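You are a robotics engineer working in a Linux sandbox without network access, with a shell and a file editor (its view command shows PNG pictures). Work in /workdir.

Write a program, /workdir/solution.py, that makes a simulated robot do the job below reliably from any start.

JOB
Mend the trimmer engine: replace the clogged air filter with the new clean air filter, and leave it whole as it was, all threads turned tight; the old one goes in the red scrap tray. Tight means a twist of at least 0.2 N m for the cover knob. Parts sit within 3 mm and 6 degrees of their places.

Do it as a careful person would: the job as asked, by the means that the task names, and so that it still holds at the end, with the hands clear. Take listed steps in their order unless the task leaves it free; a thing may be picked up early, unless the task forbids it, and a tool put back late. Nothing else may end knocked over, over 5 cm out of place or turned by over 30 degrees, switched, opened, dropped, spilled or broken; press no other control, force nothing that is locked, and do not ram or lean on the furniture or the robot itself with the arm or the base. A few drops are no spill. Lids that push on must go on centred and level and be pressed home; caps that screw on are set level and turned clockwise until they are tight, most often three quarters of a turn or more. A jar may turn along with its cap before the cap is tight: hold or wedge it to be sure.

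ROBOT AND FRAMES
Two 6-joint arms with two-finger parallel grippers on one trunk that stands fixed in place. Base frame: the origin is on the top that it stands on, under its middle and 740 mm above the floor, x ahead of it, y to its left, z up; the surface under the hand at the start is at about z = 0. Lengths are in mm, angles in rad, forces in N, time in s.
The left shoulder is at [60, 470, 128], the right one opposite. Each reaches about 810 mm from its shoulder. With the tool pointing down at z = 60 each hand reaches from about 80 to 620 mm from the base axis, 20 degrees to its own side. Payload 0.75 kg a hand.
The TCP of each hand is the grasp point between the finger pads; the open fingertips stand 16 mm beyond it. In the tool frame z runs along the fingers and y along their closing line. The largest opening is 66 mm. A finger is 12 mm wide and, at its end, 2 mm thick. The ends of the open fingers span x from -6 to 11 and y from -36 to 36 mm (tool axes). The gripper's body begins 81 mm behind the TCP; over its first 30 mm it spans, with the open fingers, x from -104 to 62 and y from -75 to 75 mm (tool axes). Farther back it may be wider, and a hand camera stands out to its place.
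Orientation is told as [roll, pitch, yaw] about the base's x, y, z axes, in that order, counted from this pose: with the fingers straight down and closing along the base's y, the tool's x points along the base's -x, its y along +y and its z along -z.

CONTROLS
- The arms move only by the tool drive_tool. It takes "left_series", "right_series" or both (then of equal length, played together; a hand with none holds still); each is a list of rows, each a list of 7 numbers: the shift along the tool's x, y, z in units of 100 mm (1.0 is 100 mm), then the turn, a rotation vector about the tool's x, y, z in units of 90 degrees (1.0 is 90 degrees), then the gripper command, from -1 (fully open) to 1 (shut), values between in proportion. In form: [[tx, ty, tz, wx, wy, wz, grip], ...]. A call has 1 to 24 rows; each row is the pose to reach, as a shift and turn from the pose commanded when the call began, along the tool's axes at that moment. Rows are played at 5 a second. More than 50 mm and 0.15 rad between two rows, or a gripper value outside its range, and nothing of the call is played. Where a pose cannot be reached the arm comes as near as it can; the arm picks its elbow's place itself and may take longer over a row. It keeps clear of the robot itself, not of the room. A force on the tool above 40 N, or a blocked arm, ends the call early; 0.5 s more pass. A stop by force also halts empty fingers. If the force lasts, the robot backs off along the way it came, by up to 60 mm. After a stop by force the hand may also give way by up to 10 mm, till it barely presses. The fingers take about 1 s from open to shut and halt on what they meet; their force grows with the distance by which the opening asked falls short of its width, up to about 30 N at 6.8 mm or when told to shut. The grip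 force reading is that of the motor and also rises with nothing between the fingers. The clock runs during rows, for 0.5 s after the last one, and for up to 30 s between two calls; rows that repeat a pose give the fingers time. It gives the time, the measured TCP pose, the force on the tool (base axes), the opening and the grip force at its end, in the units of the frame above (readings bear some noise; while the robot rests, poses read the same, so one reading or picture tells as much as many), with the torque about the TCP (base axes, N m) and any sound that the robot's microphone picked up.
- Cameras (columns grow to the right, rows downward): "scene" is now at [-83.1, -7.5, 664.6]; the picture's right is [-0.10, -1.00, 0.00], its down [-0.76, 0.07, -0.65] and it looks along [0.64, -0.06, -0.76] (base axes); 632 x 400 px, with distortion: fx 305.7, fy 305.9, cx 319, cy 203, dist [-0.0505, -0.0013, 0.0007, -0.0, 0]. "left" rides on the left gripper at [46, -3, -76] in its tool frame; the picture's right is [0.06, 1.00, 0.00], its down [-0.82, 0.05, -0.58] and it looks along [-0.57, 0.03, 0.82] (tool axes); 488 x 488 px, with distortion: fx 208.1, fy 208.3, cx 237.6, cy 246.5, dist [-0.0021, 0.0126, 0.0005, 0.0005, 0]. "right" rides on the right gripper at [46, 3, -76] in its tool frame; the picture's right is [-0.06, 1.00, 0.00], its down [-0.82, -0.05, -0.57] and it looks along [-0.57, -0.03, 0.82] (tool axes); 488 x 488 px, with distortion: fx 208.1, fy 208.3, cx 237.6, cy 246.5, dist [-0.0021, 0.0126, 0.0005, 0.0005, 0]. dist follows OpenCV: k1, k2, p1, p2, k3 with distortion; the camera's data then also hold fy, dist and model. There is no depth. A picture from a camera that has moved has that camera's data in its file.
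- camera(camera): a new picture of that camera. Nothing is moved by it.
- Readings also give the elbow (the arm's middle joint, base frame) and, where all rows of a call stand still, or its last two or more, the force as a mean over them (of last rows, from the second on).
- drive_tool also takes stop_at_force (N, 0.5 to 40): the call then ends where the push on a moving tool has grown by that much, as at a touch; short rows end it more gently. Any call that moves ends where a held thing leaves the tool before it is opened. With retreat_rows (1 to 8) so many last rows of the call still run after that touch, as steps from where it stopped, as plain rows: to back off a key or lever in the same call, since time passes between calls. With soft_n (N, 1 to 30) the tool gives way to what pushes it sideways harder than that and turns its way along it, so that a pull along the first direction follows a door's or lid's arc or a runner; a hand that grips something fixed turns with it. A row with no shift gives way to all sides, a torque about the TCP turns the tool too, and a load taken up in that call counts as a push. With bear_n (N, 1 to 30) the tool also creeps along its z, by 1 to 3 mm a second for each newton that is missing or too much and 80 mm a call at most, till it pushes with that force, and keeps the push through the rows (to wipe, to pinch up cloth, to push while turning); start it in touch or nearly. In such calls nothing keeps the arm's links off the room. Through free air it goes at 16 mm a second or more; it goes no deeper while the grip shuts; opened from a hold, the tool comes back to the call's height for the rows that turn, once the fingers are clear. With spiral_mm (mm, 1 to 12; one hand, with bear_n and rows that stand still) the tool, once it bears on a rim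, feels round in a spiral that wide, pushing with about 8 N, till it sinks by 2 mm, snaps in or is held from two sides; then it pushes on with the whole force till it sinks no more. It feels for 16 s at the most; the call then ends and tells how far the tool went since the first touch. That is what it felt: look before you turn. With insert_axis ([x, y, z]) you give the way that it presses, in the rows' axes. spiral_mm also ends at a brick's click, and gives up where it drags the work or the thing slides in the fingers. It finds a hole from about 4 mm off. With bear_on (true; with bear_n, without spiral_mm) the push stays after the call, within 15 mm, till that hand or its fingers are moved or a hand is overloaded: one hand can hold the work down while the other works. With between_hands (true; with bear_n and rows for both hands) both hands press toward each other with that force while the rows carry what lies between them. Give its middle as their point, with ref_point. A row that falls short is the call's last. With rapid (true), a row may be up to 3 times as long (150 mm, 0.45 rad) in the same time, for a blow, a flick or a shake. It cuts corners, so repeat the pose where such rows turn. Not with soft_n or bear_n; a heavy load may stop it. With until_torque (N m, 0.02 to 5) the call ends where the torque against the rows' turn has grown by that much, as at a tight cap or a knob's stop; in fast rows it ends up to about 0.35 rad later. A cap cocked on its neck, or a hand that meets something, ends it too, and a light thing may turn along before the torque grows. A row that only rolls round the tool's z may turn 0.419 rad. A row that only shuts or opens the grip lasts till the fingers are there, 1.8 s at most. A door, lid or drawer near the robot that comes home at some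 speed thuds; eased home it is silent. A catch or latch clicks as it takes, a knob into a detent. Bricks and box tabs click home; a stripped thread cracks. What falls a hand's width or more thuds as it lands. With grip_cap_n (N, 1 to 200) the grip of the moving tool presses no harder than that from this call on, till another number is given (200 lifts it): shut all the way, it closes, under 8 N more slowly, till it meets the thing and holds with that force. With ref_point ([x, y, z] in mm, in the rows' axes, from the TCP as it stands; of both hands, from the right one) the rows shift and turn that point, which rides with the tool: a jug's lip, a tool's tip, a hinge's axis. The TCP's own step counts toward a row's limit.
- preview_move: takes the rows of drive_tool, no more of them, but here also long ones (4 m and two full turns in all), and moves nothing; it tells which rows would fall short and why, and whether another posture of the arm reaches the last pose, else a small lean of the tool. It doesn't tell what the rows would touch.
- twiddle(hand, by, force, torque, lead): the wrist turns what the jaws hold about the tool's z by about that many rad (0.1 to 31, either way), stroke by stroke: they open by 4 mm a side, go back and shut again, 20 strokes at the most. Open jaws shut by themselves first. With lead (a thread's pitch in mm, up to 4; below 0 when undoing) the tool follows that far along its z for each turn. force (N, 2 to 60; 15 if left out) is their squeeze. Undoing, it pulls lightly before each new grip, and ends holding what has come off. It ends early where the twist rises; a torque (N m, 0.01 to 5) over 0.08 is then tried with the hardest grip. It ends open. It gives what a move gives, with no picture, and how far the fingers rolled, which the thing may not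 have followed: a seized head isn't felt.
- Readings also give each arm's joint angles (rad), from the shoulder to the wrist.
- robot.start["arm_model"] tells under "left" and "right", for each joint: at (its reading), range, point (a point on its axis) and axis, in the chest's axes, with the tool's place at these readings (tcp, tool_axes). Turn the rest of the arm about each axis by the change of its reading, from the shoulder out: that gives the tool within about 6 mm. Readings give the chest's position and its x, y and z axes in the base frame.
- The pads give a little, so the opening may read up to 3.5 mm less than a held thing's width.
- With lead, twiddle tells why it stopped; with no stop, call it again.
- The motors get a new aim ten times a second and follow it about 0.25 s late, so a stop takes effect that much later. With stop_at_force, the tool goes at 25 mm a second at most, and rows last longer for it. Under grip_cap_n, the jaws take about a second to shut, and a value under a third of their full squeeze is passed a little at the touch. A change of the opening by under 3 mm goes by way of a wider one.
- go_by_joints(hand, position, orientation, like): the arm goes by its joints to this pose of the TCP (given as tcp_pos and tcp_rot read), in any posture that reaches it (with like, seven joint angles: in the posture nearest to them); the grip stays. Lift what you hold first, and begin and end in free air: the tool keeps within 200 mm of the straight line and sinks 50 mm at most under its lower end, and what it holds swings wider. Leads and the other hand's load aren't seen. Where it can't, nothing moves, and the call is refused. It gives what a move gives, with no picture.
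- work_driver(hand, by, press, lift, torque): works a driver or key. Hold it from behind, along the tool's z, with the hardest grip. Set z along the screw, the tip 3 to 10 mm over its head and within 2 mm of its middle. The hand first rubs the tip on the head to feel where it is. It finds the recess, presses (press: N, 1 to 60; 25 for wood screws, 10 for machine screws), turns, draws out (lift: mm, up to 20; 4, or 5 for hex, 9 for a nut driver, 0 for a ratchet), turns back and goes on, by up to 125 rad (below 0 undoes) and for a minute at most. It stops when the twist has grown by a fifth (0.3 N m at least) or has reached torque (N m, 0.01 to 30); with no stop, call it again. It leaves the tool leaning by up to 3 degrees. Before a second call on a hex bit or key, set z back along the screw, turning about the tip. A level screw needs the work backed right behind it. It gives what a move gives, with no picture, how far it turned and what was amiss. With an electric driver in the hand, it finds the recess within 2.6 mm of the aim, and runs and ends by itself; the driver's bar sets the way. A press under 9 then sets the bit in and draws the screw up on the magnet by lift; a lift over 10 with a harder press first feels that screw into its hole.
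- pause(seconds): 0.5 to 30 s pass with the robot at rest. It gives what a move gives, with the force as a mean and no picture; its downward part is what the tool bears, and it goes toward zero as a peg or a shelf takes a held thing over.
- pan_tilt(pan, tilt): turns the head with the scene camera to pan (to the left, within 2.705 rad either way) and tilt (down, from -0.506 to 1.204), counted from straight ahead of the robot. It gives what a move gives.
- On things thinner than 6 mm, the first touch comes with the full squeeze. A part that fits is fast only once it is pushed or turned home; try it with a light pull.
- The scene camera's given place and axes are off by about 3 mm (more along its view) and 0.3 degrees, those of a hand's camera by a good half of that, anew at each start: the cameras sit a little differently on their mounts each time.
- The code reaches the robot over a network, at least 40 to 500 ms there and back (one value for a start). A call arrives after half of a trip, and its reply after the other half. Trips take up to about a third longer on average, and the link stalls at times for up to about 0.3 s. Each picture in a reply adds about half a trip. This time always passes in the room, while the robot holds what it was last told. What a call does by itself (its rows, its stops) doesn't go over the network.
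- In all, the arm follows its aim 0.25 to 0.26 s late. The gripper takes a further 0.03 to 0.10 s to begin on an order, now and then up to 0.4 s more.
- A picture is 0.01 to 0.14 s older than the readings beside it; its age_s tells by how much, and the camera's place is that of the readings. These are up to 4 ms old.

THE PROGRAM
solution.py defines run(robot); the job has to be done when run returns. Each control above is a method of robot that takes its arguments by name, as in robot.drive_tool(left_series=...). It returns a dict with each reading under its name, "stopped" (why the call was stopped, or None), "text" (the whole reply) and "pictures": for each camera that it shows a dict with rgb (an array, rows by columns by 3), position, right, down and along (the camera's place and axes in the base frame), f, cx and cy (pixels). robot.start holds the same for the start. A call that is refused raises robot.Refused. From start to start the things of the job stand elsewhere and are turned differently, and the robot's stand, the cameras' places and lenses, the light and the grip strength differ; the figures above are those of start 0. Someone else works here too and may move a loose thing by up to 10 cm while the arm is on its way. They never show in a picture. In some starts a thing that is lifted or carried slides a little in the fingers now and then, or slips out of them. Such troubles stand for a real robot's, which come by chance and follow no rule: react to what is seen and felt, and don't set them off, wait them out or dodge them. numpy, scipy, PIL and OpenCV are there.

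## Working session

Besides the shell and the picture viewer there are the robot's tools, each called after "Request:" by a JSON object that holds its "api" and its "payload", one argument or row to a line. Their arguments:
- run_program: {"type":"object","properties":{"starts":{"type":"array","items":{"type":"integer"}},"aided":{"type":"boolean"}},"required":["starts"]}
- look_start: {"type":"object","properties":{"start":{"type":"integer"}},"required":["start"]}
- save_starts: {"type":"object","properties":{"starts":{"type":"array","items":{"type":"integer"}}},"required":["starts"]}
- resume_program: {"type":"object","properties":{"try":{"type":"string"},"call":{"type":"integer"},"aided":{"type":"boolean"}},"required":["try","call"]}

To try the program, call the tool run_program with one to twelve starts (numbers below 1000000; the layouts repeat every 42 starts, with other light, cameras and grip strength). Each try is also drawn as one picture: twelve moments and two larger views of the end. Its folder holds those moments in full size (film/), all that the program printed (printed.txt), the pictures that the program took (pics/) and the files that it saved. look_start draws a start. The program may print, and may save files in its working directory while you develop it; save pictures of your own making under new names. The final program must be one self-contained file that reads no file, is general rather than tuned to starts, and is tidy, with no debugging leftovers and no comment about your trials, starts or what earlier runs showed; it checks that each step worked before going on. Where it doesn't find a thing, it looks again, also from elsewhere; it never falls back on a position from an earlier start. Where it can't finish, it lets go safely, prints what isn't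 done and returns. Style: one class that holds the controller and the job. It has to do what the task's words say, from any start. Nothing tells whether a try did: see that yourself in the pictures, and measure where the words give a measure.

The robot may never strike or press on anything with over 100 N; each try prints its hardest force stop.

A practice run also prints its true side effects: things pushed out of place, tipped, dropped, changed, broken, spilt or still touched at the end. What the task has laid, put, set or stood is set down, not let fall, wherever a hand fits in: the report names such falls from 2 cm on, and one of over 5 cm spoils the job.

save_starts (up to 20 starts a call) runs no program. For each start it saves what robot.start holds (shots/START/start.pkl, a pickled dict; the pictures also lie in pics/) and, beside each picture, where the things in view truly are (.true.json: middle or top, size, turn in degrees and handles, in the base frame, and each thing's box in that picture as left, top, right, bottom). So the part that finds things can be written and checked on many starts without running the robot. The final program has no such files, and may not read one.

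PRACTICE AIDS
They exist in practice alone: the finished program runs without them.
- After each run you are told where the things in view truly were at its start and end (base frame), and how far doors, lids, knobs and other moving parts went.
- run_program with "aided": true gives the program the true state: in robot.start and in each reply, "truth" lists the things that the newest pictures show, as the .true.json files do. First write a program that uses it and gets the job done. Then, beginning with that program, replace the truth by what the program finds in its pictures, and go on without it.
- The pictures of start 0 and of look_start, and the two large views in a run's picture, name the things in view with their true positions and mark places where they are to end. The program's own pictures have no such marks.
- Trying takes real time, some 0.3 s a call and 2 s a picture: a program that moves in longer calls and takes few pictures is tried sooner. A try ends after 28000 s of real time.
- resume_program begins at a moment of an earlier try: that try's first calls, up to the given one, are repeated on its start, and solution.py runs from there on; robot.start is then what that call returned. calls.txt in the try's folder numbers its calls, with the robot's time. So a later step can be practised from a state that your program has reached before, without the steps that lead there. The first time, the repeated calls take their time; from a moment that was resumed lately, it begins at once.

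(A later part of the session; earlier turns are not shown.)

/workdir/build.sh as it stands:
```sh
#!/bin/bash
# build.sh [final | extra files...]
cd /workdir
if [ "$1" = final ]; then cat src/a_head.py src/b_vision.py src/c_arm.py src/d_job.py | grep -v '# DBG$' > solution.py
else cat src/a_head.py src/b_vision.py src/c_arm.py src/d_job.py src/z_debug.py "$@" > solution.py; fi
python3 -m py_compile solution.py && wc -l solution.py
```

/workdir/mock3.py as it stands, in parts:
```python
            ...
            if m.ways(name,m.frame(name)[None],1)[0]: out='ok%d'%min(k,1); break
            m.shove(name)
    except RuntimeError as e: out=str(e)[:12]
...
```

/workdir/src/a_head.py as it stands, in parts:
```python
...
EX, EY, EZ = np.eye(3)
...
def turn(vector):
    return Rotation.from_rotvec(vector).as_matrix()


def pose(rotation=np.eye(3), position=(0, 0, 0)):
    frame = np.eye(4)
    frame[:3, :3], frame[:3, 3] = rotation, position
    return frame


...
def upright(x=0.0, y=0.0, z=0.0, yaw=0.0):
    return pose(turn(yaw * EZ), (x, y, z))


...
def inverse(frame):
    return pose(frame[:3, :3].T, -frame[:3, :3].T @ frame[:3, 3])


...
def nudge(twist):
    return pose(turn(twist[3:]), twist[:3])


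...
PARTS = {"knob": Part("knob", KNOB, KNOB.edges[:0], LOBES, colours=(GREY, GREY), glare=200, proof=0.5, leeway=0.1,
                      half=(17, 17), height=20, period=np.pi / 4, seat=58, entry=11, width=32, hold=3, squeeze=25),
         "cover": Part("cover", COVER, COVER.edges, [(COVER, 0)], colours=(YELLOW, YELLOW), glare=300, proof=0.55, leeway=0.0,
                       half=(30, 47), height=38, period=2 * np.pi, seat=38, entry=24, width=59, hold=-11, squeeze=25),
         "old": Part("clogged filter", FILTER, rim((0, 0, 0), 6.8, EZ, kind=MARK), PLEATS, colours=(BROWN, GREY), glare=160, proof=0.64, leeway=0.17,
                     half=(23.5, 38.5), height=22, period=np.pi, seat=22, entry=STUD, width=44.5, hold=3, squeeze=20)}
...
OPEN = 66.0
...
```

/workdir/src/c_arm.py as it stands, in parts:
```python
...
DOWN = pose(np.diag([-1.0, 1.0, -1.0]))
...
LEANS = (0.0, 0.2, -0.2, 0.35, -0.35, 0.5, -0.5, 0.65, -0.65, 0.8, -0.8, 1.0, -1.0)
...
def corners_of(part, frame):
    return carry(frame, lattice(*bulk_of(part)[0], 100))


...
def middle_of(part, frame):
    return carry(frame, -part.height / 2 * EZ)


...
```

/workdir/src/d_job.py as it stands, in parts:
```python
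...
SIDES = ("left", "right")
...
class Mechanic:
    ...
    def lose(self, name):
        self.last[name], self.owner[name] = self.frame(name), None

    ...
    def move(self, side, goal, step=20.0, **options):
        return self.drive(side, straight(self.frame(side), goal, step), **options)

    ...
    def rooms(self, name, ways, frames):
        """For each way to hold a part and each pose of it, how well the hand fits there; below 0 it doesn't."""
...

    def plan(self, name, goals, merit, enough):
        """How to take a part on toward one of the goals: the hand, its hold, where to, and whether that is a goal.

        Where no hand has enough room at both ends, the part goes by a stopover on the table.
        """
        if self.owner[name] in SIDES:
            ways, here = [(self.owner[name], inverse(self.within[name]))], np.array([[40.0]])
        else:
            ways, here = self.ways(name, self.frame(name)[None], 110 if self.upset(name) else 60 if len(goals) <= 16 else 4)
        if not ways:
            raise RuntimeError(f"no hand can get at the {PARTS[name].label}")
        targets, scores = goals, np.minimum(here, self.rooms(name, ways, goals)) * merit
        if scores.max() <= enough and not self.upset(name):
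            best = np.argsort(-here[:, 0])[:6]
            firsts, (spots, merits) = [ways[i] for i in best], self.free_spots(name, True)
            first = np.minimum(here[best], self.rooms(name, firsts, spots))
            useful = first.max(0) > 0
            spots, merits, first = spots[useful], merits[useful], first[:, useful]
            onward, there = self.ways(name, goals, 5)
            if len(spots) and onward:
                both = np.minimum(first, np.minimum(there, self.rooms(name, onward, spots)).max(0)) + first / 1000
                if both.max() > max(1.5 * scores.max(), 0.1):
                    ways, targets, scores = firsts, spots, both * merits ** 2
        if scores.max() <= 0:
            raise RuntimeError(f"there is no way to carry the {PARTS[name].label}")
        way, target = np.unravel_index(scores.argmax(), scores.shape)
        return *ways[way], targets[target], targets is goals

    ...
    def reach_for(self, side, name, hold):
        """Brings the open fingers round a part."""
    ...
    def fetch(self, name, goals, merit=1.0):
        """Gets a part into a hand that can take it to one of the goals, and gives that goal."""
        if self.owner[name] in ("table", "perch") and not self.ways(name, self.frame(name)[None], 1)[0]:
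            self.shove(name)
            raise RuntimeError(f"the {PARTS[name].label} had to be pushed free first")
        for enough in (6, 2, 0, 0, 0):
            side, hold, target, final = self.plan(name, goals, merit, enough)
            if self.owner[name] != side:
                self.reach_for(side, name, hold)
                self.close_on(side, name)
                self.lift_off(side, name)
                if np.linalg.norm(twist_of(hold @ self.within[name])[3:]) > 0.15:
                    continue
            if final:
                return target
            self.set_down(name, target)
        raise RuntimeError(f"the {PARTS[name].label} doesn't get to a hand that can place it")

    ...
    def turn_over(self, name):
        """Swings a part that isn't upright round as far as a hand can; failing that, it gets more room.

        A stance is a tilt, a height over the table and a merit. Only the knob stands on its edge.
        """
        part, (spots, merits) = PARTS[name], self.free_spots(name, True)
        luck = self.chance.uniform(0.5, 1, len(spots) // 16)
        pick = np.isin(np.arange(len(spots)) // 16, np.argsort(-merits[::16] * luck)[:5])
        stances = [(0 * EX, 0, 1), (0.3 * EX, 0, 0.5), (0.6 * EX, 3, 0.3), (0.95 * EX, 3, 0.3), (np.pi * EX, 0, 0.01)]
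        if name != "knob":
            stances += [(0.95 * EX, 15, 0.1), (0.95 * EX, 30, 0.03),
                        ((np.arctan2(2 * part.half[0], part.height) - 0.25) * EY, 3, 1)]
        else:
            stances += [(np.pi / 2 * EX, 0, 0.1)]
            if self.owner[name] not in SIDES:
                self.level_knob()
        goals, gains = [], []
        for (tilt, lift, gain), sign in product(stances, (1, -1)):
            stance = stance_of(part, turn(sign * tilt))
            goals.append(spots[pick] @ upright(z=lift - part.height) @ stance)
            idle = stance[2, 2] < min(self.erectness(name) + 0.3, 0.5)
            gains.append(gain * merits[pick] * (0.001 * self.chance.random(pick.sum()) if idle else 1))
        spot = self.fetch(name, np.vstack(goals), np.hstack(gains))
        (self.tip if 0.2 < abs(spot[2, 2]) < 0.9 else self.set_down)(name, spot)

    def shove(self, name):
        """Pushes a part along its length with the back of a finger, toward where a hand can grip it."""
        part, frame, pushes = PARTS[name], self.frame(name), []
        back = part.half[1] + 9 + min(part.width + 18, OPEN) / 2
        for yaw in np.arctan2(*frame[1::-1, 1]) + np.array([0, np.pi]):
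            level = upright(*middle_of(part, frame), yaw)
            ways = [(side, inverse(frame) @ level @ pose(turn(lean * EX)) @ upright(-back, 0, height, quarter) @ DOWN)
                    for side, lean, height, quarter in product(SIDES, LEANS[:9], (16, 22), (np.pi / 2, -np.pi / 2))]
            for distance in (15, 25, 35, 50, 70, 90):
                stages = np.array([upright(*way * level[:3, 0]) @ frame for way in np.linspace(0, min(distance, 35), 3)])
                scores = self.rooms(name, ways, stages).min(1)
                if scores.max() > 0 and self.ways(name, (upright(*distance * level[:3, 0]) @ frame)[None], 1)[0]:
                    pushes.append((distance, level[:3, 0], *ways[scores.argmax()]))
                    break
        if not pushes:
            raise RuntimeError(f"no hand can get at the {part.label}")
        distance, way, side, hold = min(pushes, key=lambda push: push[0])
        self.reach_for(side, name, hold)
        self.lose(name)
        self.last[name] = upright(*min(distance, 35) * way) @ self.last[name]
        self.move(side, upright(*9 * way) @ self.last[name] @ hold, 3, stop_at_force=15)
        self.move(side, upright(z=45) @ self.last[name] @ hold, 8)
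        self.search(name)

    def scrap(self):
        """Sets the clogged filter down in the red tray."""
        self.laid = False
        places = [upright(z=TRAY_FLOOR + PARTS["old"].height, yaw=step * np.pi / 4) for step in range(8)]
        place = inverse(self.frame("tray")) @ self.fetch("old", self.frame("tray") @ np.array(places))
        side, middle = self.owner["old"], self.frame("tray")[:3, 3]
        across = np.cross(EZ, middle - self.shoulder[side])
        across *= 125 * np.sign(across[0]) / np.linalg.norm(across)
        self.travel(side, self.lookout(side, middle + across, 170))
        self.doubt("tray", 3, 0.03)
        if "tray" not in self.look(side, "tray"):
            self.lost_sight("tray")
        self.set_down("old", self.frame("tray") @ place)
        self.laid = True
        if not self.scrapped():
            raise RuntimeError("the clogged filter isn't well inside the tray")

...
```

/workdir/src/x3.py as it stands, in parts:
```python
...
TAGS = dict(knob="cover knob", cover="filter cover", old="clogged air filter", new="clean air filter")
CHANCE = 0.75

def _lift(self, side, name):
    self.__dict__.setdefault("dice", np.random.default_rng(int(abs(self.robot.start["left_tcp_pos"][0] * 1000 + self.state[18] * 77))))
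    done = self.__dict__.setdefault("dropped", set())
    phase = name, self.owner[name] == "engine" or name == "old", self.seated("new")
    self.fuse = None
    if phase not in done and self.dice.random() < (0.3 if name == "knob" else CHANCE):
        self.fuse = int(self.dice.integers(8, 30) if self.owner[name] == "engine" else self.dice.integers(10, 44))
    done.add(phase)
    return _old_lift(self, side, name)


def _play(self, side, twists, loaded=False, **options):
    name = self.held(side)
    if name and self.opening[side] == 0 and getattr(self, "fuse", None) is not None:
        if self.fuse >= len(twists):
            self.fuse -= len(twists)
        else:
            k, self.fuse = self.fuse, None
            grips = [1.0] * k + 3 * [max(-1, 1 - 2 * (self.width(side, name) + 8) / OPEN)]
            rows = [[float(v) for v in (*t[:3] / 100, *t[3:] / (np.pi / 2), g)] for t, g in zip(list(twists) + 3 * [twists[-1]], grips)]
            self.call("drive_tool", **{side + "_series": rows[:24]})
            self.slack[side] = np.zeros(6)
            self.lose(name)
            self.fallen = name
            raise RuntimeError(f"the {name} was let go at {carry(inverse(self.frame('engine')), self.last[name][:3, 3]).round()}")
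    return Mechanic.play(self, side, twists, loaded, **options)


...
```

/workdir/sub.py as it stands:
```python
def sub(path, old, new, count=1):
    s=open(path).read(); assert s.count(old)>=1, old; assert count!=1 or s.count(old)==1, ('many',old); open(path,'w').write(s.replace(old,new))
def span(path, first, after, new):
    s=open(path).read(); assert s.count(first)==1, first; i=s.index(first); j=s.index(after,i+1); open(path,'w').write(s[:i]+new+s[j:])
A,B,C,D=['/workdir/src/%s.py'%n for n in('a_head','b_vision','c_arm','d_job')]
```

```bash
cd /workdir && python3 - <<'EOF'
from sub import *
sub(D,"[(np.pi / 2 * EX, 0, 0.1)]","[(np.pi / 2 * EX, 0, 0.1), (1.75 * EX, 0, 0.05)]")
span(D,'    def shove(','    def scrap(self)','''    def shove(self, name):
        """Pushes a part with the back of a finger, toward the nearest place where a hand can grip it."""
        part, frame = PARTS[name], self.frame(name)
        length = np.arctan2(*frame[1::-1, 1])
        for distance, yaw in product((15, 25, 35, 50, 70, 90), np.arange(0, 6.28, min(part.period, np.pi / 2))):
            level = upright(*middle_of(part, frame), length + yaw)
            way, step = level[:3, 0], min(distance, 35)
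            back = np.ptp(corners_of(part, frame) @ way) / 2 + 9 + min(part.width + 18, OPEN) / 2
            ways = [(side, inverse(frame) @ level @ pose(turn(lean * EX)) @ upright(-back, 0, height, quarter) @ DOWN)
                    for side, lean, height, quarter in product(SIDES, LEANS[:9], (16, 22), (np.pi / 2, -np.pi / 2))]
            scores = self.rooms(name, ways, np.array([frame, upright(*step * way) @ frame])).min(1)
            if scores.max() > 0 and self.is_free(name, upright(*distance * way) @ frame):
                break
        else:
            raise RuntimeError(f"no hand can get at the {part.label}")
        side, hold = ways[scores.argmax()]
        self.reach_for(side, name, hold)
        self.lose(name)
        self.last[name] = pushed = upright(*step * way) @ self.last[name]
        self.move(side, upright(*9 * way) @ pushed @ hold, 3, stop_at_force=15)
        self.move(side, upright(z=45) @ pushed @ hold, 8)

''')
sub(D,'''        if self.owner[name] in ("table", "perch") and not self.ways(name, self.frame(name)[None], 1)[0]:
            self.shove(name)
            raise RuntimeError(f"the {PARTS[name].label} had to be pushed free first")
''','''        if self.owner[name] in ("table", "perch") and not self.is_free(name, self.frame(name)):
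            self.shove(name)
            raise RuntimeError(f"the {PARTS[name].label} had to be pushed free first")
''')
sub(D,'''    def plan(self, name''','''    def is_free(self, name, frame):
        """Whether a hand can grip a part that has this pose."""
        return bool(self.ways(name, frame[None], 1)[0])

    def plan(self, name''')
EOF
sed -i 's/            m.shove(name)$/            m.shove(name); m.search(name)/' mock3.py
(timeout 550 python3 mock3.py 1 90 > o0 2>&1 &); timeout 550 python3 mock2.py 1 12 knob knob knob 2>&1 | cut -c1-170; sleep 30; cut -c1-250 o0
```

```text
   LIMIT left [ 5.   8.9  4.7  0.6 21.7  1.4] [0. 0. 0.] [483.  226.4 149. ]
19 knob 0 [132. 182.] gap 565 ok kL>450,210(6s) e-1.0 kL0.48>426,201(8s) e0.0 kL0.98>462,233(9s) TIP e0.58 low 3 lean 0.42 e1.0 17 25s
21 knob 0 [258. 205.] gap 439 loop kL0.61>490,190 e-1.0 kL>470,190(3s) e-1.0 kL>490,210(4s) e-1.0 kL>490,210(5s) e-1.0 26 16s
5 knob 0 [ 205. -132.] gap 492 loop kR0.73>130,-210 e-1.0 kR>90,-190(7s) e-1.0 kR>90,-190(7s) e-1.0 kR>70,-190(7s) e-1.0 5 27s
   LIMIT left [ 5.   8.9  4.7  0.6 21.7  1.4] [0. 0. 0.] [483.  226.4 149. ]
19 knob 1 [532. 315.] gap 165 ok kL>450,210(6s) e-1.0 kL0.48>426,201(7s) e0.0 kL0.98>462,233(9s) TIP e0.58 low 3 lean 0.42 e1.0 18 25s
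12 knob 1 [527.  30.] gap 128 loop kL0.63>490,290 e-1.0 kL>490,290(5s) e-1.0 kL>490,290(5s) e-1.0 kL>90,170(4s) e-1.0 0 17s
22 knob 1 [382. 197.] gap 273 ok kL0.61>450,300(5s) e-0.0 kL0.94>450,298(9s) TIP e0.58 low 3 lean 0.27 e1.0 23 16s
32 knob 2 [473.  26.] gap 224 ok kL0.61>486,299 e-0.0 kL0.94>450,258(15s) TIP e0.58 low 3 lean 0.27 e1.0 17 17s
38 knob 2 [464. 137.] gap 233 ok kL>490,290(4s) e-1.0 kL0.48>470,260(7s) e-0.0 kL0.98>498,287(12s) TIP e0.58 low 3 lean 0.42 e1.0 13 26s
36 knob 2 [154. 247.] gap 501 ok kL>110,190(3s) e-1.0 kR0.72>150,-180(3s) e0.0 kR0.94>127,-182(16s) TIP e0.58 low 3 lean 0.27 e1.0 11 25s
8 knob 3 [391. 161.] gap 306 ok kL0.48>410,240(4s) e-0.0 kL0.98>422,233(14s) TIP e0.58 low 3 lean 0.42 e1.0 17 20s
41 knob 3 [210. 109.] gap 445 ok kL0.34>490,290 e-1.0 kL>70,190(5s) e-1.0 kR0.61>150,-80(5s) e0.0 kR0.94>64,-164(8s) TIP e0.58 low 3 lean 0.27 e1.0 12 24s
11 knob 3 [323. 273.] gap 374 ok kL0.61>410,300(5s) e-0.0 kL0.94>410,298(13s) TIP e0.58 low 3 lean 0.27 e1.0 23 20s
Counter({('knob', 'ok'): 9, ('knob', 'loop'): 3})
5 new [ 277. -111.] engine [202. -12.] -3 ok1 push push 5 7s
35 knob [ 384. -133.] engine [ 60. 109.] 60 no hand can  91 4s
32 new [269. -83.] engine [177. -44.] -2 ok1 push 5 3s
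40 knob [447.  56.] engine [187.  42.] 17 no hand can  42 3s
20 knob [198. 178.] engine [-64. -49.] 57 no hand can  92 5s
34 knob [ 192. -111.] engine [173. -25.] -88 no hand can  79 4s
11 new [119.  48.] engine [  38. -115.] -74 no hand can  70 3s
38 new [494.  -4.] leaf [-142.  161.] 66 no hand can  99 5s
34 cover [591.  33.] wall [-127.  277.] 80 no hand can  79 1s
15 new [184.  63.] engine [-20. -97.] -88 ok1 push 5 2s
28 knob [280. 205.] engine [-66.  53.] -59 no hand can  99 10s
31 knob [ 234. -154.] engine [170. -42.] -47 no hand can  48 4s
23 knob [100.  32.] engine [  19. -107.] -79 no hand can  99 5s
39 new [208. 137.] engine [-78.   3.] 6 no hand can  99 2s
17 cover [595.   1.] wall [-13. 390.] 35 no hand can  46 2s
17 knob [74. 55.] robot [  61. -128.] -16 ok1 push 5 3s
Counter({('cover', 'ok0'): 28, ('new', 'ok0'): 24, ('knob', 'ok0'): 22, ('knob', 'no hand can '): 7, ('new', 'ok1'): 3, ('new', 'no hand can '): 3, ('cover', 'no hand can '): 2, ('knob', 'ok1'): 1})
```

```bash
cd /workdir && python3 - <<'EOF'
from sub import *
X='/workdir/src/x3.py'
sub(X,'''    done.add(phase)
''','''        self.aim = self.dice.uniform(8, 70) if self.dice.random() < AIMED and name != "knob" else None
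        self.fuse += 1000 * bool(self.aim)
    done.add(phase)
''')
sub(X,'''        if self.fuse >= len(twists):''','''        if self.aim:
            at = [(inverse(self.frame("engine")) @ self.frame(side) @ nudge(t) @ self.within[name])[:3, 3] for t in twists]
            self.fuse = next((k for k, p in enumerate(at) if -40 < p[0] < 140 and -60 < p[1] < 80 and self.aim < np.hypot(*p[:2]) < self.aim + 35), 1000)
        if self.fuse >= len(twists):''')
sub(X,"CHANCE = 0.75","CHANCE, AIMED = 0.75, 0.5")
sub(X,'(0.3 if name','(0.15 if name')
EOF
./build.sh src/x3.py; python3 mock.py 3 17 2>&1 | tail -5
```

```text
2144 solution.py
Done: the clean filter is in and the knob is tight.
3 l 0.00 5.3 kL>430,290 cL>490,210 oL0.20>110,-150(4s) oR>311,-262 nL>246,96 cL>246,96 kL>246,96 t231 47 (32, 'right', 'old', array([ 110., -150.,   38.]))
Done: the clean filter is in and the knob is tight.
17 l 0.00 5.3 kL>470,230 cL>490,130 oL>390,-10(3s) oR>332,-211 nL0.20>213,83 cL>213,83 kL>213,83 t252 47 (27, 'left', 'knob', array([470., 230., 141.]))
```

Request:
{"api": "run_program", "payload": {
  "starts": [142,143,144,145,146,147,148,149,150,151,152,153],
  "aided": true
}}

```text
start 142: the program ran to its end; ended at 587 s after 287 calls; force stops 0; side effects: none; picture: runs/029_start142/film.png
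truly, at the start (base frame, mm): trimmer engine middle [175.0, -18.0, 99.0], turned -78.0 degrees; clean air filter middle [252.0, 244.0, 15.0], turned -172.0 degrees; filter cover middle [166.0, 34.0, 157.0], turned -78.0 degrees; cover knob middle [166.0, 34.0, 186.0], turned -78.0 degrees; scrap tray top [221.0, -319.0, 4.0], turned -71.0 degrees; blue spares tray middle [288.0, 254.0, 6.0], turned -67.0 degrees; red scrap tray middle [221.0, -319.0, 6.0], turned -71.0 degrees; engine leaflet middle [488.0, -344.0, 133.0], turned -88.0 degrees
truly, at the end (base frame, mm): trimmer engine middle [174.0, -17.0, 99.0], turned -78.0 degrees; clean air filter middle [166.0, 35.0, 149.0], turned 101.0 degrees; filter cover middle [446.0, 3.0, 19.0], turned -85.0 degrees; cover knob middle [424.0, 289.0, 10.0], turned 78.0 degrees; clogged air filter middle [219.0, -323.0, 15.0], turned 65.0 degrees; scrap tray top [221.0, -319.0, 4.0], turned -71.0 degrees; red scrap tray middle [221.0, -319.0, 6.0], turned -71.0 degrees; engine leaflet middle [488.0, -344.0, 133.0], turned -88.0 degrees; blue spares tray middle [288.0, 254.0, 6.0], turned -67.0 degrees; blue t-shirt middle [346.0, 646.0, 2.0], its own corners (two of the hem, then the upper outer ends) [[179.0, 415.0, 2.0], [512.0, 415.0, 2.0], [598.0, 761.0, 3.0], [93.0, 761.0, 3.0]], the middle of its top edge [346.0, 849.0, 2.0], 100% lying open
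Trouble when trying to lay the cover aside: the cover was let go at [ -2. 105. 157.]
Done search cover n89-105 55s true [ -48.  217. -119.] 180 est table 4.0 180.0
Done search cover n128-132 10s true [-114.  328. -119.] 0 est table 7.0 0.0
Trouble when trying to put the clogged filter in the red tray: the old was let go at [375.  81. 138.]
Done search old n155-163 16s true [ 317.   92. -127.] 0 est table 6.0 0.0
Trouble when trying to fit the clean filter: the new was let go at [ 1. -0. 90.]
Done search new n199-201 4s true [-2. -6. 11.] 0 est engine 7.0 0.0
Trouble when trying to fit the cover: the cover was let go at [  2.  29. 150.]
Done search cover n214-230 52s true [  86.  263. -119.] 180 est table 5.0 180.0
Trouble when trying to turn the cover over: the cover isn't where it was
Done search cover n234-238 7s true [  86.  262. -119.] 180 est table 6.0 180.0
Trouble when trying to turn the cover over: the cover isn't where it was
Done search cover n242-246 7s true [  86.  262. -119.] 180 est table 6.0 180.0
Trouble when trying to turn the cover over: the cover isn't where it was
Done search cover n250-254 7s true [  86.  262. -119.] 180 est table 6.0 180.0
Trouble when trying to turn the cover over: the cover isn't where it was
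Done search cover n258-262 7s true [  86.  262. -119.] 180 est table 6.0 180.0
Trouble when trying to turn the cover over: the cover isn't where it was
Done search cover n266-270 7s true [  86.  262. -119.] 180 est table 5.0 180.0
Trouble when trying to turn the cover over: the cover isn't where it was
Done search cover n274-278 7s true [  86.  262. -119.] 180 est table 6.0 180.0
Trouble when trying to turn the cover over: the cover isn't where it was
Done search cover n282-286 7s true [  86.  262. -119.] 180 est table 6.0 180.0
Not done: turn the cover over; fit the cover; start the knob on its thread; tighten the knob; check the red tray
END t 587.1 calls 287 cpu 170

start 143: the program ran to its end; ended at 731 s after 348 calls; force stops 0; side effects: none; picture: runs/029_start143/film.png
truly, at the start (base frame, mm): trimmer engine middle [198.0, 32.0, 99.0], turned -104.0 degrees; clean air filter middle [377.0, 159.0, 11.0], turned 56.0 degrees; filter cover middle [213.0, 83.0, 157.0], turned -104.0 degrees; cover knob middle [213.0, 83.0, 186.0], turned -104.0 degrees; scrap tray top [332.0, -211.0, 4.0], turned -82.0 degrees; red scrap tray middle [332.0, -211.0, 6.0], turned -82.0 degrees; blue spares tray middle [352.0, 335.0, 6.0], turned -96.0 degrees; engine leaflet middle [607.0, -271.0, 133.0], turned -86.0 degrees
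truly, at the end (base frame, mm): trimmer engine middle [201.0, 33.0, 99.0], turned -104.0 degrees; filter cover middle [216.0, 84.0, 157.0], turned 76.0 degrees; cover knob middle [215.0, 84.0, 191.0], turned -147.0 degrees; clogged air filter middle [334.0, -212.0, 15.0], turned 99.0 degrees; scrap tray top [332.0, -211.0, 4.0], turned -82.0 degrees; blue spares tray middle [352.0, 335.0, 6.0], turned -96.0 degrees; red scrap tray middle [332.0, -211.0, 6.0], turned -82.0 degrees; engine leaflet middle [607.0, -271.0, 133.0], turned -86.0 degrees
Trouble when trying to lay the cover aside: the cover was let go at [-52. 119. 151.]
Done search cover n96-102 14s true [ -47.  283. -120.] 180 est table 6.0 180.0
Done search cover n148-152 11s true [ -46. -224. -120.] 0 est table 6.0 0.0
Trouble when trying to put the clogged filter in the red tray: the old was let go at [ 25. 156.  52.]
Done search old n167-173 11s true [  19.  122. -128.] 0 est table 6.0 0.0
Trouble when trying to put the clogged filter in the red tray: the clogged filter isn't where it was
Done search old n205-211 16s true [ -41.  151. -127.] 0 est table 6.0 0.0
Trouble when trying to fit the clean filter: the clean filter isn't where it was
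Done search new n257-261 7s true [-136.  143. -127.] 0 est table 6.0 0.0
Done: the clean filter is in and the knob is tight.
END t 730.5 calls 348 cpu 96

start 144: the program ran to its end; ended at 631 s after 337 calls; force stops 0; side effects: none; picture: runs/029_start144/film.png
truly, at the start (base frame, mm): trimmer engine middle [300.0, 24.0, 99.0], turned -92.0 degrees; clean air filter middle [296.0, 204.0, 11.0], turned -19.0 degrees; filter cover middle [304.0, 77.0, 157.0], turned -92.0 degrees; cover knob middle [304.0, 77.0, 186.0], turned -92.0 degrees; scrap tray top [261.0, -247.0, 4.0], turned -78.0 degrees; red scrap tray middle [261.0, -247.0, 6.0], turned -78.0 degrees; blue spares tray middle [332.0, 375.0, 6.0], turned -58.0 degrees; engine leaflet middle [525.0, -271.0, 133.0], turned -92.0 degrees
truly, at the end (base frame, mm): trimmer engine middle [300.0, 25.0, 99.0], turned -92.0 degrees; clean air filter middle [303.0, 79.0, 149.0], turned 88.0 degrees; filter cover middle [240.0, 217.0, 19.0], turned -96.0 degrees; cover knob middle [470.0, 290.0, 10.0], turned 67.0 degrees; clogged air filter middle [254.0, -253.0, 15.0], turned 103.0 degrees; scrap tray top [261.0, -247.0, 4.0], turned -78.0 degrees; blue spares tray middle [332.0, 375.0, 6.0], turned -58.0 degrees; red scrap tray middle [261.0, -247.0, 6.0], turned -78.0 degrees; engine leaflet middle [525.0, -271.0, 133.0], turned -92.0 degrees; blue t-shirt middle [346.0, 746.0, 2.0], its own corners (two of the hem, then the upper outer ends) [[179.0, 515.0, 2.0], [512.0, 515.0, 2.0], [598.0, 861.0, 3.0], [94.0, 861.0, 3.0]], the middle of its top edge [346.0, 949.0, 2.0], 100% lying open
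Trouble when trying to lay the cover aside: the cover was let go at [-26.  61. 155.]
Done search cover n88-106 41s true [-0. 34. 28.] 29 est perch 19.0 36.0
Trouble when trying to lay the cover aside: the cover was let go at [-168. -100. -105.]
Done search cover n120-124 8s true [-170. -101. -119.] 0 est table 2.0 0.0
Trouble when trying to put the clogged filter in the red tray: the old was let go at [ -7. -69. 140.]
Done search old n141-143 2s true [ 2. -2. 11.] 0 est engine 3.0 0.0
Trouble when trying to fit the cover: the cover was let go at [-52. -27. 125.]
Done search cover n246-252 10s true [-137.  -70. -120.] 180 est table 3.0 180.0
Trouble when trying to turn the cover over: the cover isn't where it was
Done search cover n259-264 10s true [-136.  -70. -120.] 180 est table 3.0 180.0
Trouble when trying to turn the cover over: the cover isn't where it was
Done search cover n271-276 10s true [-136.  -70. -120.] 180 est table 3.0 180.0
Trouble when trying to turn the cover over: the cover isn't where it was
Done search cover n283-288 11s true [-136.  -70. -120.] 180 est table 3.0 180.0
Trouble when trying to turn the cover over: the cover isn't where it was
Done search cover n295-300 11s true [-136.  -69. -120.] 180 est table 2.0 180.0
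Trouble when trying to turn the cover over: the cover isn't where it was
Done search cover n307-312 11s true [-136.  -69. -120.] 180 est table 2.0 180.0
Trouble when trying to turn the cover over: the cover isn't where it was
Done search cover n319-324 10s true [-136.  -69. -120.] 180 est table 2.0 180.0
Trouble when trying to turn the cover over: the cover isn't where it was
Done search cover n331-336 10s true [-136.  -69. -120.] 180 est table 2.0 180.0
Not done: turn the cover over; fit the cover; start the knob on its thread; tighten the knob; check the red tray
END t 630.6 calls 337 cpu 157

start 145: the program ran to its end; ended at 474 s after 268 calls; force stops 0; side effects: none; picture: runs/029_start145/film.png
truly, at the start (base frame, mm): trimmer engine middle [215.0, 10.0, 99.0], turned -131.0 degrees; clean air filter middle [341.0, 345.0, 15.0], turned -143.0 degrees; filter cover middle [251.0, 49.0, 157.0], turned -131.0 degrees; cover knob middle [251.0, 49.0, 186.0], turned -131.0 degrees; scrap tray top [266.0, -266.0, 4.0], turned -90.0 degrees; blue spares tray middle [333.0, 312.0, 6.0], turned -64.0 degrees; red scrap tray middle [266.0, -266.0, 6.0], turned -90.0 degrees; engine leaflet middle [556.0, -205.0, 133.0], turned -97.0 degrees
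truly, at the end (base frame, mm): trimmer engine middle [215.0, 11.0, 99.0], turned -131.0 degrees; filter cover middle [251.0, 50.0, 157.0], turned -130.0 degrees; cover knob middle [251.0, 49.0, 191.0], turned 78.0 degrees; clogged air filter middle [263.0, -268.0, 15.0], turned 90.0 degrees; scrap tray top [266.0, -266.0, 4.0], turned -90.0 degrees; blue spares tray middle [333.0, 312.0, 6.0], turned -64.0 degrees; red scrap tray middle [266.0, -266.0, 6.0], turned -90.0 degrees; blue t-shirt middle [396.0, 696.0, 2.0], its own corners (two of the hem, then the upper outer ends) [[229.0, 465.0, 2.0], [562.0, 465.0, 2.0], [648.0, 811.0, 3.0], [144.0, 811.0, 3.0]], the middle of its top edge [396.0, 899.0, 2.0], 100% lying open; engine leaflet middle [556.0, -205.0, 133.0], turned -97.0 degrees
Trouble when trying to lay the knob aside: the knob was let go at [-255.   51.  139.]
Done search knob n69-89 70s true [-132.  -78. -122.] 90 est table 6.0 90.0
Done search knob n112-116 7s true [-280.   81. -128.] 0 est table 3.0 0.0
Trouble when trying to lay the cover aside: the cover was let go at [ 0. -0. 93.]
Done search cover n129-131 1s true [-2.  2. 19.] 0 est engine 2.0 1.0
Trouble when trying to fit the cover: the cover was let go at [ 0. -1. 67.]
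Done search cover n228-230 2s true [-2.  2. 19.] 0 est engine 3.0 0.0
Trouble when trying to start the knob on its thread: the knob isn't where it was
Done search knob n236-240 4s true [-182.   80. -128.] 0 est table 2.0 0.0
Done: the clean filter is in and the knob is tight.
END t 474.0 calls 268 cpu 119

start 146: the program ran to its end; ended at 861 s after 439 calls; force stops 0; side effects: none; picture: runs/029_start146/film.png
truly, at the start (base frame, mm): trimmer engine middle [213.0, 52.0, 99.0], turned -105.0 degrees; clean air filter middle [293.0, 329.0, 15.0], turned 40.0 degrees; filter cover middle [229.0, 103.0, 157.0], turned -105.0 degrees; cover knob middle [229.0, 103.0, 186.0], turned -105.0 degrees; scrap tray top [271.0, -208.0, 4.0], turned -103.0 degrees; blue spares tray middle [312.0, 339.0, 6.0], turned -77.0 degrees; engine leaflet middle [537.0, -272.0, 133.0], turned -95.0 degrees; red scrap tray middle [271.0, -208.0, 6.0], turned -103.0 degrees
truly, at the end (base frame, mm): trimmer engine middle [213.0, 52.0, 99.0], turned -105.0 degrees; filter cover middle [228.0, 104.0, 157.0], turned 75.0 degrees; cover knob middle [229.0, 103.0, 191.0], turned 26.0 degrees; clogged air filter middle [269.0, -212.0, 15.0], turned 123.0 degrees; scrap tray top [271.0, -208.0, 4.0], turned -103.0 degrees; blue spares tray middle [312.0, 339.0, 6.0], turned -77.0 degrees; red scrap tray middle [271.0, -208.0, 6.0], turned -103.0 degrees; engine leaflet middle [537.0, -272.0, 133.0], turned -95.0 degrees
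Trouble when trying to lay the knob aside: the knob was let go at [-96. 102. 139.]
Done search knob n72-80 13s true [ -58.   67. -128.] 0 est table 6.0 0.0
Trouble when trying to lay the cover aside: the cover was let go at [-59.  81. 152.]
Done search cover n91-103 30s true [-6. 36. 29.] 30 est perch 6.0 27.0
Trouble when trying to lay the cover aside: the hand doesn't come to rest over the cover
Trouble when trying to lay the cover aside: the cover was let go at [-95. 128.  70.]
Done search cover n139-145 12s true [ -81.  158. -119.] 180 est table 8.0 180.0
Done search cover n162-166 9s true [-280.  191. -119.] 0 est table 11.0 0.0
Trouble when trying to fit the cover: the cover was let go at [-22.  37. 122.]
Done search cover n253-269 48s true [-104.  221. -119.] 180 est table 7.0 180.0
Done search cover n361-365 10s true [-259.  195. -119.] 0 est table 11.0 0.0
Trouble when trying to start the knob on its thread: the knob had to be pushed free first
Done search knob n401-406 9s true [ -53.   75. -128.] 0 est table 8.0 0.0
Done: the clean filter is in and the knob is tight.
END t 860.7 calls 439 cpu 183

start 147: the program ran to its end; ended at 386 s after 145 calls; force stops 0; side effects: engine clogged was dropped, not set down; picture: runs/029_start147/film.png
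truly, at the start (base frame, mm): trimmer engine middle [237.0, 38.0, 99.0], turned -101.0 degrees; clean air filter middle [387.0, 335.0, 15.0], turned 56.0 degrees; filter cover middle [250.0, 89.0, 157.0], turned -101.0 degrees; cover knob middle [250.0, 89.0, 186.0], turned -101.0 degrees; scrap tray top [315.0, -233.0, 4.0], turned -76.0 degrees; blue spares tray middle [408.0, 332.0, 6.0], turned -81.0 degrees; engine leaflet middle [560.0, -283.0, 133.0], turned -95.0 degrees; red scrap tray middle [315.0, -233.0, 6.0], turned -76.0 degrees
truly, at the end (base frame, mm): trimmer engine middle [238.0, 38.0, 99.0], turned -102.0 degrees; clean air filter middle [387.0, 335.0, 15.0], turned 56.0 degrees; filter cover middle [278.0, 254.0, 19.0], turned -98.0 degrees; cover knob middle [468.0, 209.0, 10.0], turned -1.0 degrees; clogged air filter middle [245.0, 51.0, 150.0], turned -102.0 degrees; scrap tray top [315.0, -233.0, 4.0], turned -76.0 degrees; blue spares tray middle [408.0, 332.0, 6.0], turned -81.0 degrees; red scrap tray middle [315.0, -233.0, 6.0], turned -76.0 degrees; engine leaflet middle [560.0, -283.0, 133.0], turned -95.0 degrees; blue t-shirt middle [396.0, 696.0, 2.0], its own corners (two of the hem, then the upper outer ends) [[229.0, 465.0, 2.0], [562.0, 465.0, 2.0], [648.0, 811.0, 3.0], [144.0, 811.0, 3.0]], the middle of its top edge [396.0, 899.0, 2.0], 100% lying open
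Trouble when trying to lay the cover aside: the cover was let go at [-202.  -22.  -38.]
Done search cover n87-93 15s true [-168.   -8. -119.] 0 est table 5.0 0.0
Trouble when trying to put the clogged filter in the red tray: the old was let go at [ 90. -20. 140.]
Done search old n108-142 131s true [40.  1. 12.] 20 est NONE
Trouble when trying to find the clogged filter: the clogged filter isn't to be seen
Done: the clean filter is in and the knob is tight.
END t 386.1 calls 145 cpu 97

start 148: the program ran to its end; ended at 340 s after 132 calls; force stops 7, the hardest at 46 N; side effects: none; picture: runs/029_start148/film.png
truly, at the start (base frame, mm): trimmer engine middle [258.0, 32.0, 99.0], turned -82.0 degrees; clean air filter middle [247.0, 302.0, 15.0], turned -90.0 degrees; filter cover middle [253.0, 85.0, 157.0], turned -82.0 degrees; cover knob middle [253.0, 85.0, 186.0], turned -82.0 degrees; scrap tray top [221.0, -227.0, 4.0], turned -101.0 degrees; blue spares tray middle [287.0, 292.0, 6.0], turned -56.0 degrees; red scrap tray middle [221.0, -227.0, 6.0], turned -101.0 degrees; engine leaflet middle [506.0, -288.0, 133.0], turned -93.0 degrees
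truly, at the end (base frame, mm): trimmer engine middle [260.0, 35.0, 99.0], turned -80.0 degrees; clean air filter middle [247.0, 302.0, 15.0], turned -90.0 degrees; filter cover middle [574.0, 187.0, 19.0], turned -177.0 degrees; cover knob middle [453.0, 291.0, 10.0], turned 69.0 degrees; clogged air filter middle [252.0, 87.0, 149.0], turned -80.0 degrees; scrap tray top [221.0, -227.0, 4.0], turned -101.0 degrees; blue spares tray middle [287.0, 292.0, 6.0], turned -56.0 degrees; engine leaflet middle [506.0, -288.0, 133.0], turned -93.0 degrees; red scrap tray middle [221.0, -227.0, 6.0], turned -101.0 degrees; blue t-shirt middle [346.0, 746.0, 2.0], its own corners (two of the hem, then the upper outer ends) [[179.0, 515.0, 2.0], [512.0, 515.0, 2.0], [598.0, 861.0, 3.0], [94.0, 861.0, 3.0]], the middle of its top edge [346.0, 949.0, 2.0], 100% lying open
Trouble when trying to lay the cover aside: the cover was let go at [ -7. 102. 152.]
Done search cover n91-109 58s true [ -43.  337. -119.] 180 est table 3.0 180.0
Trouble when trying to turn the cover over: the left arm was stopped on its way
Trouble when trying to turn the cover over: the left arm was stopped on its way
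Trouble when trying to turn the cover over: the left arm was stopped on its way
Trouble when trying to turn the cover over: the left arm was stopped on its way
Trouble when trying to turn the cover over: the left arm was stopped on its way
Trouble when trying to turn the cover over: the left arm was stopped on its way
Trouble when trying to turn the cover over: the left arm was stopped on its way
Not done: turn the cover over; put the clogged filter in the red tray; fit the clean filter; fit the cover; start the knob on its thread; tighten the knob; check the red tray
END t 339.8 calls 132 cpu 84

start 149: the program ran to its end; ended at 573 s after 329 calls; force stops 0; side effects: none; picture: runs/029_start149/film.png
truly, at the start (base frame, mm): trimmer engine middle [208.0, 9.0, 99.0], turned -84.0 degrees; clean air filter middle [397.0, 310.0, 15.0], turned -149.0 degrees; filter cover middle [204.0, 62.0, 157.0], turned -84.0 degrees; cover knob middle [204.0, 62.0, 186.0], turned -84.0 degrees; scrap tray top [318.0, -243.0, 4.0], turned -76.0 degrees; blue spares tray middle [373.0, 323.0, 6.0], turned -126.0 degrees; engine leaflet middle [555.0, -314.0, 133.0], turned -94.0 degrees; red scrap tray middle [318.0, -243.0, 6.0], turned -76.0 degrees
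truly, at the end (base frame, mm): trimmer engine middle [207.0, 11.0, 99.0], turned -83.0 degrees; filter cover middle [204.0, 63.0, 157.0], turned -83.0 degrees; cover knob middle [203.0, 63.0, 192.0], turned -12.0 degrees; clogged air filter middle [317.0, -247.0, 15.0], turned -76.0 degrees; scrap tray top [318.0, -243.0, 4.0], turned -76.0 degrees; blue spares tray middle [373.0, 323.0, 6.0], turned -126.0 degrees; red scrap tray middle [318.0, -243.0, 6.0], turned -76.0 degrees; engine leaflet middle [555.0, -314.0, 133.0], turned -94.0 degrees; blue t-shirt middle [396.0, 696.0, 2.0], its own corners (two of the hem, then the upper outer ends) [[229.0, 465.0, 2.0], [562.0, 465.0, 2.0], [648.0, 811.0, 3.0], [144.0, 811.0, 3.0]], the middle of its top edge [396.0, 899.0, 2.0], 100% lying open
Trouble when trying to lay the cover aside: the cover was let go at [-1.  0. 92.]
Done search cover n83-87 5s true [ 1. -1. 19.] 0 est engine 1.0 0.0
Trouble when trying to put the clogged filter in the red tray: the old was let go at [-2. -1. 76.]
Done search old n123-127 10s true [ 2. -0. 11.] 0 est engine 2.0 0.0
Trouble when trying to fit the clean filter: the new was let go at [  2.  -2. 109.]
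Done search new n171-177 10s true [-101.  142. -116.] 90 est table 3.0 90.0
Done search new n193-197 7s true [ -65.  306. -128.] 0 est table 2.0 0.0
Trouble when trying to start the knob on its thread: the knob was let go at [-58. 178. 108.]
Done search knob n271-287 63s true [ 167.  202. -129.] 0 est table 2.0 0.0
Done: the clean filter is in and the knob is tight.
END t 572.5 calls 329 cpu 112

start 150: the program ran to its end; ended at 330 s after 130 calls; force stops 0; side effects: none; picture: runs/029_start150/film.png
truly, at the start (base frame, mm): trimmer engine middle [183.0, 78.0, 99.0], turned -94.0 degrees; clean air filter middle [280.0, 304.0, 15.0], turned -163.0 degrees; filter cover middle [189.0, 130.0, 157.0], turned -94.0 degrees; cover knob middle [189.0, 130.0, 186.0], turned -94.0 degrees; scrap tray top [228.0, -178.0, 4.0], turned -102.0 degrees; blue spares tray middle [247.0, 316.0, 6.0], turned -85.0 degrees; engine leaflet middle [506.0, -283.0, 133.0], turned -85.0 degrees; red scrap tray middle [228.0, -178.0, 6.0], turned -102.0 degrees
truly, at the end (base frame, mm): trimmer engine middle [185.0, 79.0, 99.0], turned -93.0 degrees; clean air filter middle [280.0, 304.0, 15.0], turned -163.0 degrees; filter cover middle [223.0, 123.0, 165.0], turned -98.0 degrees; cover knob middle [425.0, 291.0, 10.0], turned 47.0 degrees; clogged air filter middle [190.0, 131.0, 150.0], turned -94.0 degrees; scrap tray top [228.0, -178.0, 4.0], turned -102.0 degrees; blue spares tray middle [247.0, 316.0, 6.0], turned -85.0 degrees; engine leaflet middle [506.0, -283.0, 133.0], turned -85.0 degrees; red scrap tray middle [228.0, -178.0, 6.0], turned -102.0 degrees
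Trouble when trying to lay the cover aside: the cover was let go at [ -4.  75. 153.]
Done search cover n95-127 141s true [ 7. 32. 27.] 32 est NONE
Trouble when trying to find the cover: the cover isn't to be seen
Done: the clean filter is in and the knob is tight.
END t 329.5 calls 130 cpu 114

start 151: the program ran to its end; ended at 1432 s after 911 calls; force stops 5, the hardest at 40 N; side effects: none; picture: runs/029_start151/film.png
truly, at the start (base frame, mm): trimmer engine middle [158.0, -6.0, 99.0], turned -90.0 degrees; clean air filter middle [302.0, 153.0, 11.0], turned -111.0 degrees; filter cover middle [159.0, 47.0, 157.0], turned -90.0 degrees; cover knob middle [159.0, 47.0, 186.0], turned -90.0 degrees; scrap tray top [214.0, -233.0, 4.0], turned -98.0 degrees; red scrap tray middle [214.0, -233.0, 6.0], turned -98.0 degrees; engine leaflet middle [490.0, -242.0, 133.0], turned -83.0 degrees; blue spares tray middle [280.0, 319.0, 6.0], turned -73.0 degrees
truly, at the end (base frame, mm): trimmer engine middle [158.0, -6.0, 99.0], turned -90.0 degrees; filter cover middle [159.0, 47.0, 157.0], turned -90.0 degrees; cover knob middle [159.0, 47.0, 191.0], turned 113.0 degrees; clogged air filter middle [217.0, -233.0, 15.0], turned 37.0 degrees; scrap tray top [214.0, -233.0, 4.0], turned -98.0 degrees; blue spares tray middle [280.0, 319.0, 6.0], turned -73.0 degrees; red scrap tray middle [214.0, -233.0, 6.0], turned -98.0 degrees; engine leaflet middle [490.0, -242.0, 133.0], turned -83.0 degrees; blue t-shirt middle [346.0, 696.0, 2.0], its own corners (two of the hem, then the upper outer ends) [[179.0, 465.0, 2.0], [512.0, 465.0, 2.0], [598.0, 811.0, 3.0], [94.0, 811.0, 3.0]], the middle of its top edge [346.0, 899.0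, 2.0], 100% lying open
Trouble when trying to fit the clean filter: the new was let go at [-16.  28. 137.]
Done search new n142-148 10s true [-104.   68. -128.] 180 est perch 7.0 177.0
Trouble when trying to turn the clean filter over: the left arm was stopped on its way
Trouble when trying to turn the clean filter over: the left arm was stopped on its way
Trouble when trying to turn the clean filter over: the left arm was stopped on its way
Trouble when trying to turn the clean filter over: the left arm was stopped on its way
Done search new n807-812 10s true [-167.   18. -126.] 0 est table 5.0 0.0
Trouble when trying to fit the cover: the cover was let go at [ -3.  16. 122.]
Done search cover n851-857 11s true [-118.  162. -119.] 0 est table 7.0 0.0
Done: the clean filter is in and the knob is tight.
END t 1431.8 calls 911 cpu 228

start 152: the program ran to its end; ended at 1305 s after 576 calls; force stops 0; side effects: engine clogged was dropped, not set down; picture: runs/029_start152/film.png
truly, at the start (base frame, mm): trimmer engine middle [247.0, -39.0, 99.0], turned -102.0 degrees; clean air filter middle [280.0, 211.0, 15.0], turned -58.0 degrees; filter cover middle [260.0, 13.0, 157.0], turned -102.0 degrees; cover knob middle [260.0, 13.0, 186.0], turned -102.0 degrees; scrap tray top [199.0, -314.0, 4.0], turned -61.0 degrees; engine leaflet middle [489.0, -276.0, 133.0], turned -84.0 degrees; blue spares tray middle [279.0, 251.0, 6.0], turned -56.0 degrees; red scrap tray middle [199.0, -314.0, 6.0], turned -61.0 degrees
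truly, at the end (base frame, mm): trimmer engine middle [247.0, -39.0, 99.0], turned -102.0 degrees; clean air filter middle [280.0, 211.0, 15.0], turned -58.0 degrees; filter cover middle [447.0, 189.0, 19.0], turned 158.0 degrees; cover knob middle [425.0, 291.0, 10.0], turned 45.0 degrees; clogged air filter middle [386.0, -37.0, 11.0], turned 119.0 degrees; scrap tray top [199.0, -314.0, 4.0], turned -61.0 degrees; red scrap tray middle [199.0, -314.0, 6.0], turned -61.0 degrees; engine leaflet middle [490.0, -276.0, 133.0], turned -84.0 degrees; blue spares tray middle [279.0, 251.0, 6.0], turned -56.0 degrees; blue t-shirt middle [346.0, 646.0, 2.0], its own corners (two of the hem, then the upper outer ends) [[179.0, 415.0, 2.0], [512.0, 415.0, 2.0], [598.0, 761.0, 3.0], [94.0, 761.0, 3.0]], the middle of its top edge [346.0, 849.0, 2.0], 100% lying open
the clogged filter in the red tray: the clogged filter had to be pushed free first
Done search old n161-176 42s true [36.  3. 12.] 22 est perch 6.0 12.0
Trouble when trying to put the clogged filter in the red tray: the clogged filter had to be pushed free first
Done search old n192-206 37s true [36.  3. 12.] 22 est perch 6.0 10.0
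Trouble when trying to put the clogged filter in the red tray: the clogged filter isn't where it was
Done search old n216-230 39s true [38.  0. 12.] 21 est perch 9.0 12.0
Trouble when trying to put the clogged filter in the red tray: the clogged filter had to be pushed free first
Done search old n248-263 41s true [38.  0. 12.] 21 est perch 2.0 27.0
Trouble when trying to put the clogged filter in the red tray: the clogged filter had to be pushed free first
Done search old n281-296 41s true [37.  1. 11.] 21 est perch 7.0 31.0
Trouble when trying to put the clogged filter in the red tray: the clogged filter had to be pushed free first
Done search old n316-332 42s true [ 45. 121. -71.] 96 est perch 158.0 166.0
Trouble when trying to turn the clogged filter over: the clogged filter isn't where it was
Done search old n340-352 26s true [ 46. 121. -72.] 96 est perch 165.0 160.0
Trouble when trying to turn the clogged filter over: the fingers didn't close on the clogged filter
Done search old n383-396 31s true [  21.  133. -128.] 0 est perch 210.0 155.0
Trouble when trying to turn the clogged filter over: the fingers didn't close on the clogged filter
Done search old n413-426 31s true [  21.  133. -128.] 0 est perch 206.0 159.0
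Trouble when trying to turn the clogged filter over: the fingers didn't close on the clogged filter
Done search old n451-464 30s true [  21.  133. -128.] 0 est perch 204.0 170.0
Trouble when trying to turn the clogged filter over: the fingers didn't close on the clogged filter
Done search old n489-502 30s true [  21.  133. -128.] 0 est perch 209.0 161.0
Trouble when trying to turn the clogged filter over: the fingers didn't close on the clogged filter
Done search old n525-538 31s true [  21.  133. -128.] 0 est perch 209.0 151.0
Trouble when trying to turn the clogged filter over: the fingers didn't close on the clogged filter
Done search old n563-576 31s true [  21.  133. -128.] 0 est perch 224.0 107.0
Not done: turn the clogged filter over; put the clogged filter in the red tray; fit the clean filter; fit the cover; start the knob on its thread; tighten the knob; check the red tray
END t 1304.8 calls 576 cpu 345

start 153: the program ran to its end; ended at 656 s after 333 calls; force stops 0; side effects: none; picture: runs/029_start153/film.png
truly, at the start (base frame, mm): trimmer engine middle [181.0, 54.0, 99.0], turned -72.0 degrees; clean air filter middle [256.0, 319.0, 15.0], turned -24.0 degrees; filter cover middle [167.0, 105.0, 157.0], turned -72.0 degrees; cover knob middle [167.0, 105.0, 186.0], turned -72.0 degrees; scrap tray top [200.0, -244.0, 4.0], turned -113.0 degrees; blue spares tray middle [275.0, 349.0, 6.0], turned -78.0 degrees; engine leaflet middle [484.0, -249.0, 133.0], turned -93.0 degrees; red scrap tray middle [200.0, -244.0, 6.0], turned -113.0 degrees
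truly, at the end (base frame, mm): trimmer engine middle [181.0, 55.0, 99.0], turned -72.0 degrees; clean air filter middle [249.0, 223.0, 23.0], turned 151.0 degrees; filter cover middle [429.0, 175.0, 19.0], turned 140.0 degrees; cover knob middle [427.0, 289.0, 10.0], turned 80.0 degrees; clogged air filter middle [199.0, -246.0, 15.0], turned 67.0 degrees; scrap tray top [201.0, -244.0, 4.0], turned -113.0 degrees; red scrap tray middle [201.0, -244.0, 6.0], turned -113.0 degrees; engine leaflet middle [484.0, -249.0, 133.0], turned -93.0 degrees
Trouble when trying to lay the cover aside: the cover was let go at [ 14.  88. 155.]
Done search cover n94-100 13s true [  74.  234. -108.] 90 est table 2.0 90.0
Done search cover n120-124 9s true [ -53.  222. -120.] 180 est table 3.0 180.0
Done search cover n143-147 10s true [  13.  268. -119.] 0 est table 2.0 0.0
Trouble when trying to put the clogged filter in the red tray: the old was let go at [ -4.  48. 139.]
Done search old n158-160 4s true [ 1. -3. 11.] 0 est engine 3.0 1.0
Trouble when trying to fit the clean filter: the new was let go at [-2. -0. 97.]
Done search new n219-233 33s true [ -86.  109. -115.] 90 est perch 268.0 166.0
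Trouble when trying to turn the clean filter over: the fingers didn't close on the clean filter
Done search new n254-268 35s true [ -86.  109. -115.] 90 est perch 270.0 161.0
Trouble when trying to turn the clean filter over: the clean filter isn't where it was
Done search new n279-293 33s true [ -86.  108. -115.] 90 est perch 268.0 170.0
Trouble when trying to turn the clean filter over: the clean filter isn't where it was
Done search new n302-316 33s true [ -86.  108. -115.] 90 est perch 268.0 168.0
Trouble when trying to turn the clean filter over: the clean filter isn't where it was
Trouble when trying to find the clean filter: the left arm was stopped on its way
Trouble when trying to bring the arms to rest: the left arm was stopped on its way
Trouble when trying to bring the arms to rest: the left arm was stopped on its way
Trouble when trying to bring the arms to rest: the left arm was stopped on its way
Done: the clean filter is in and the knob is tight.
END t 656.3 calls 333 cpu 163
```

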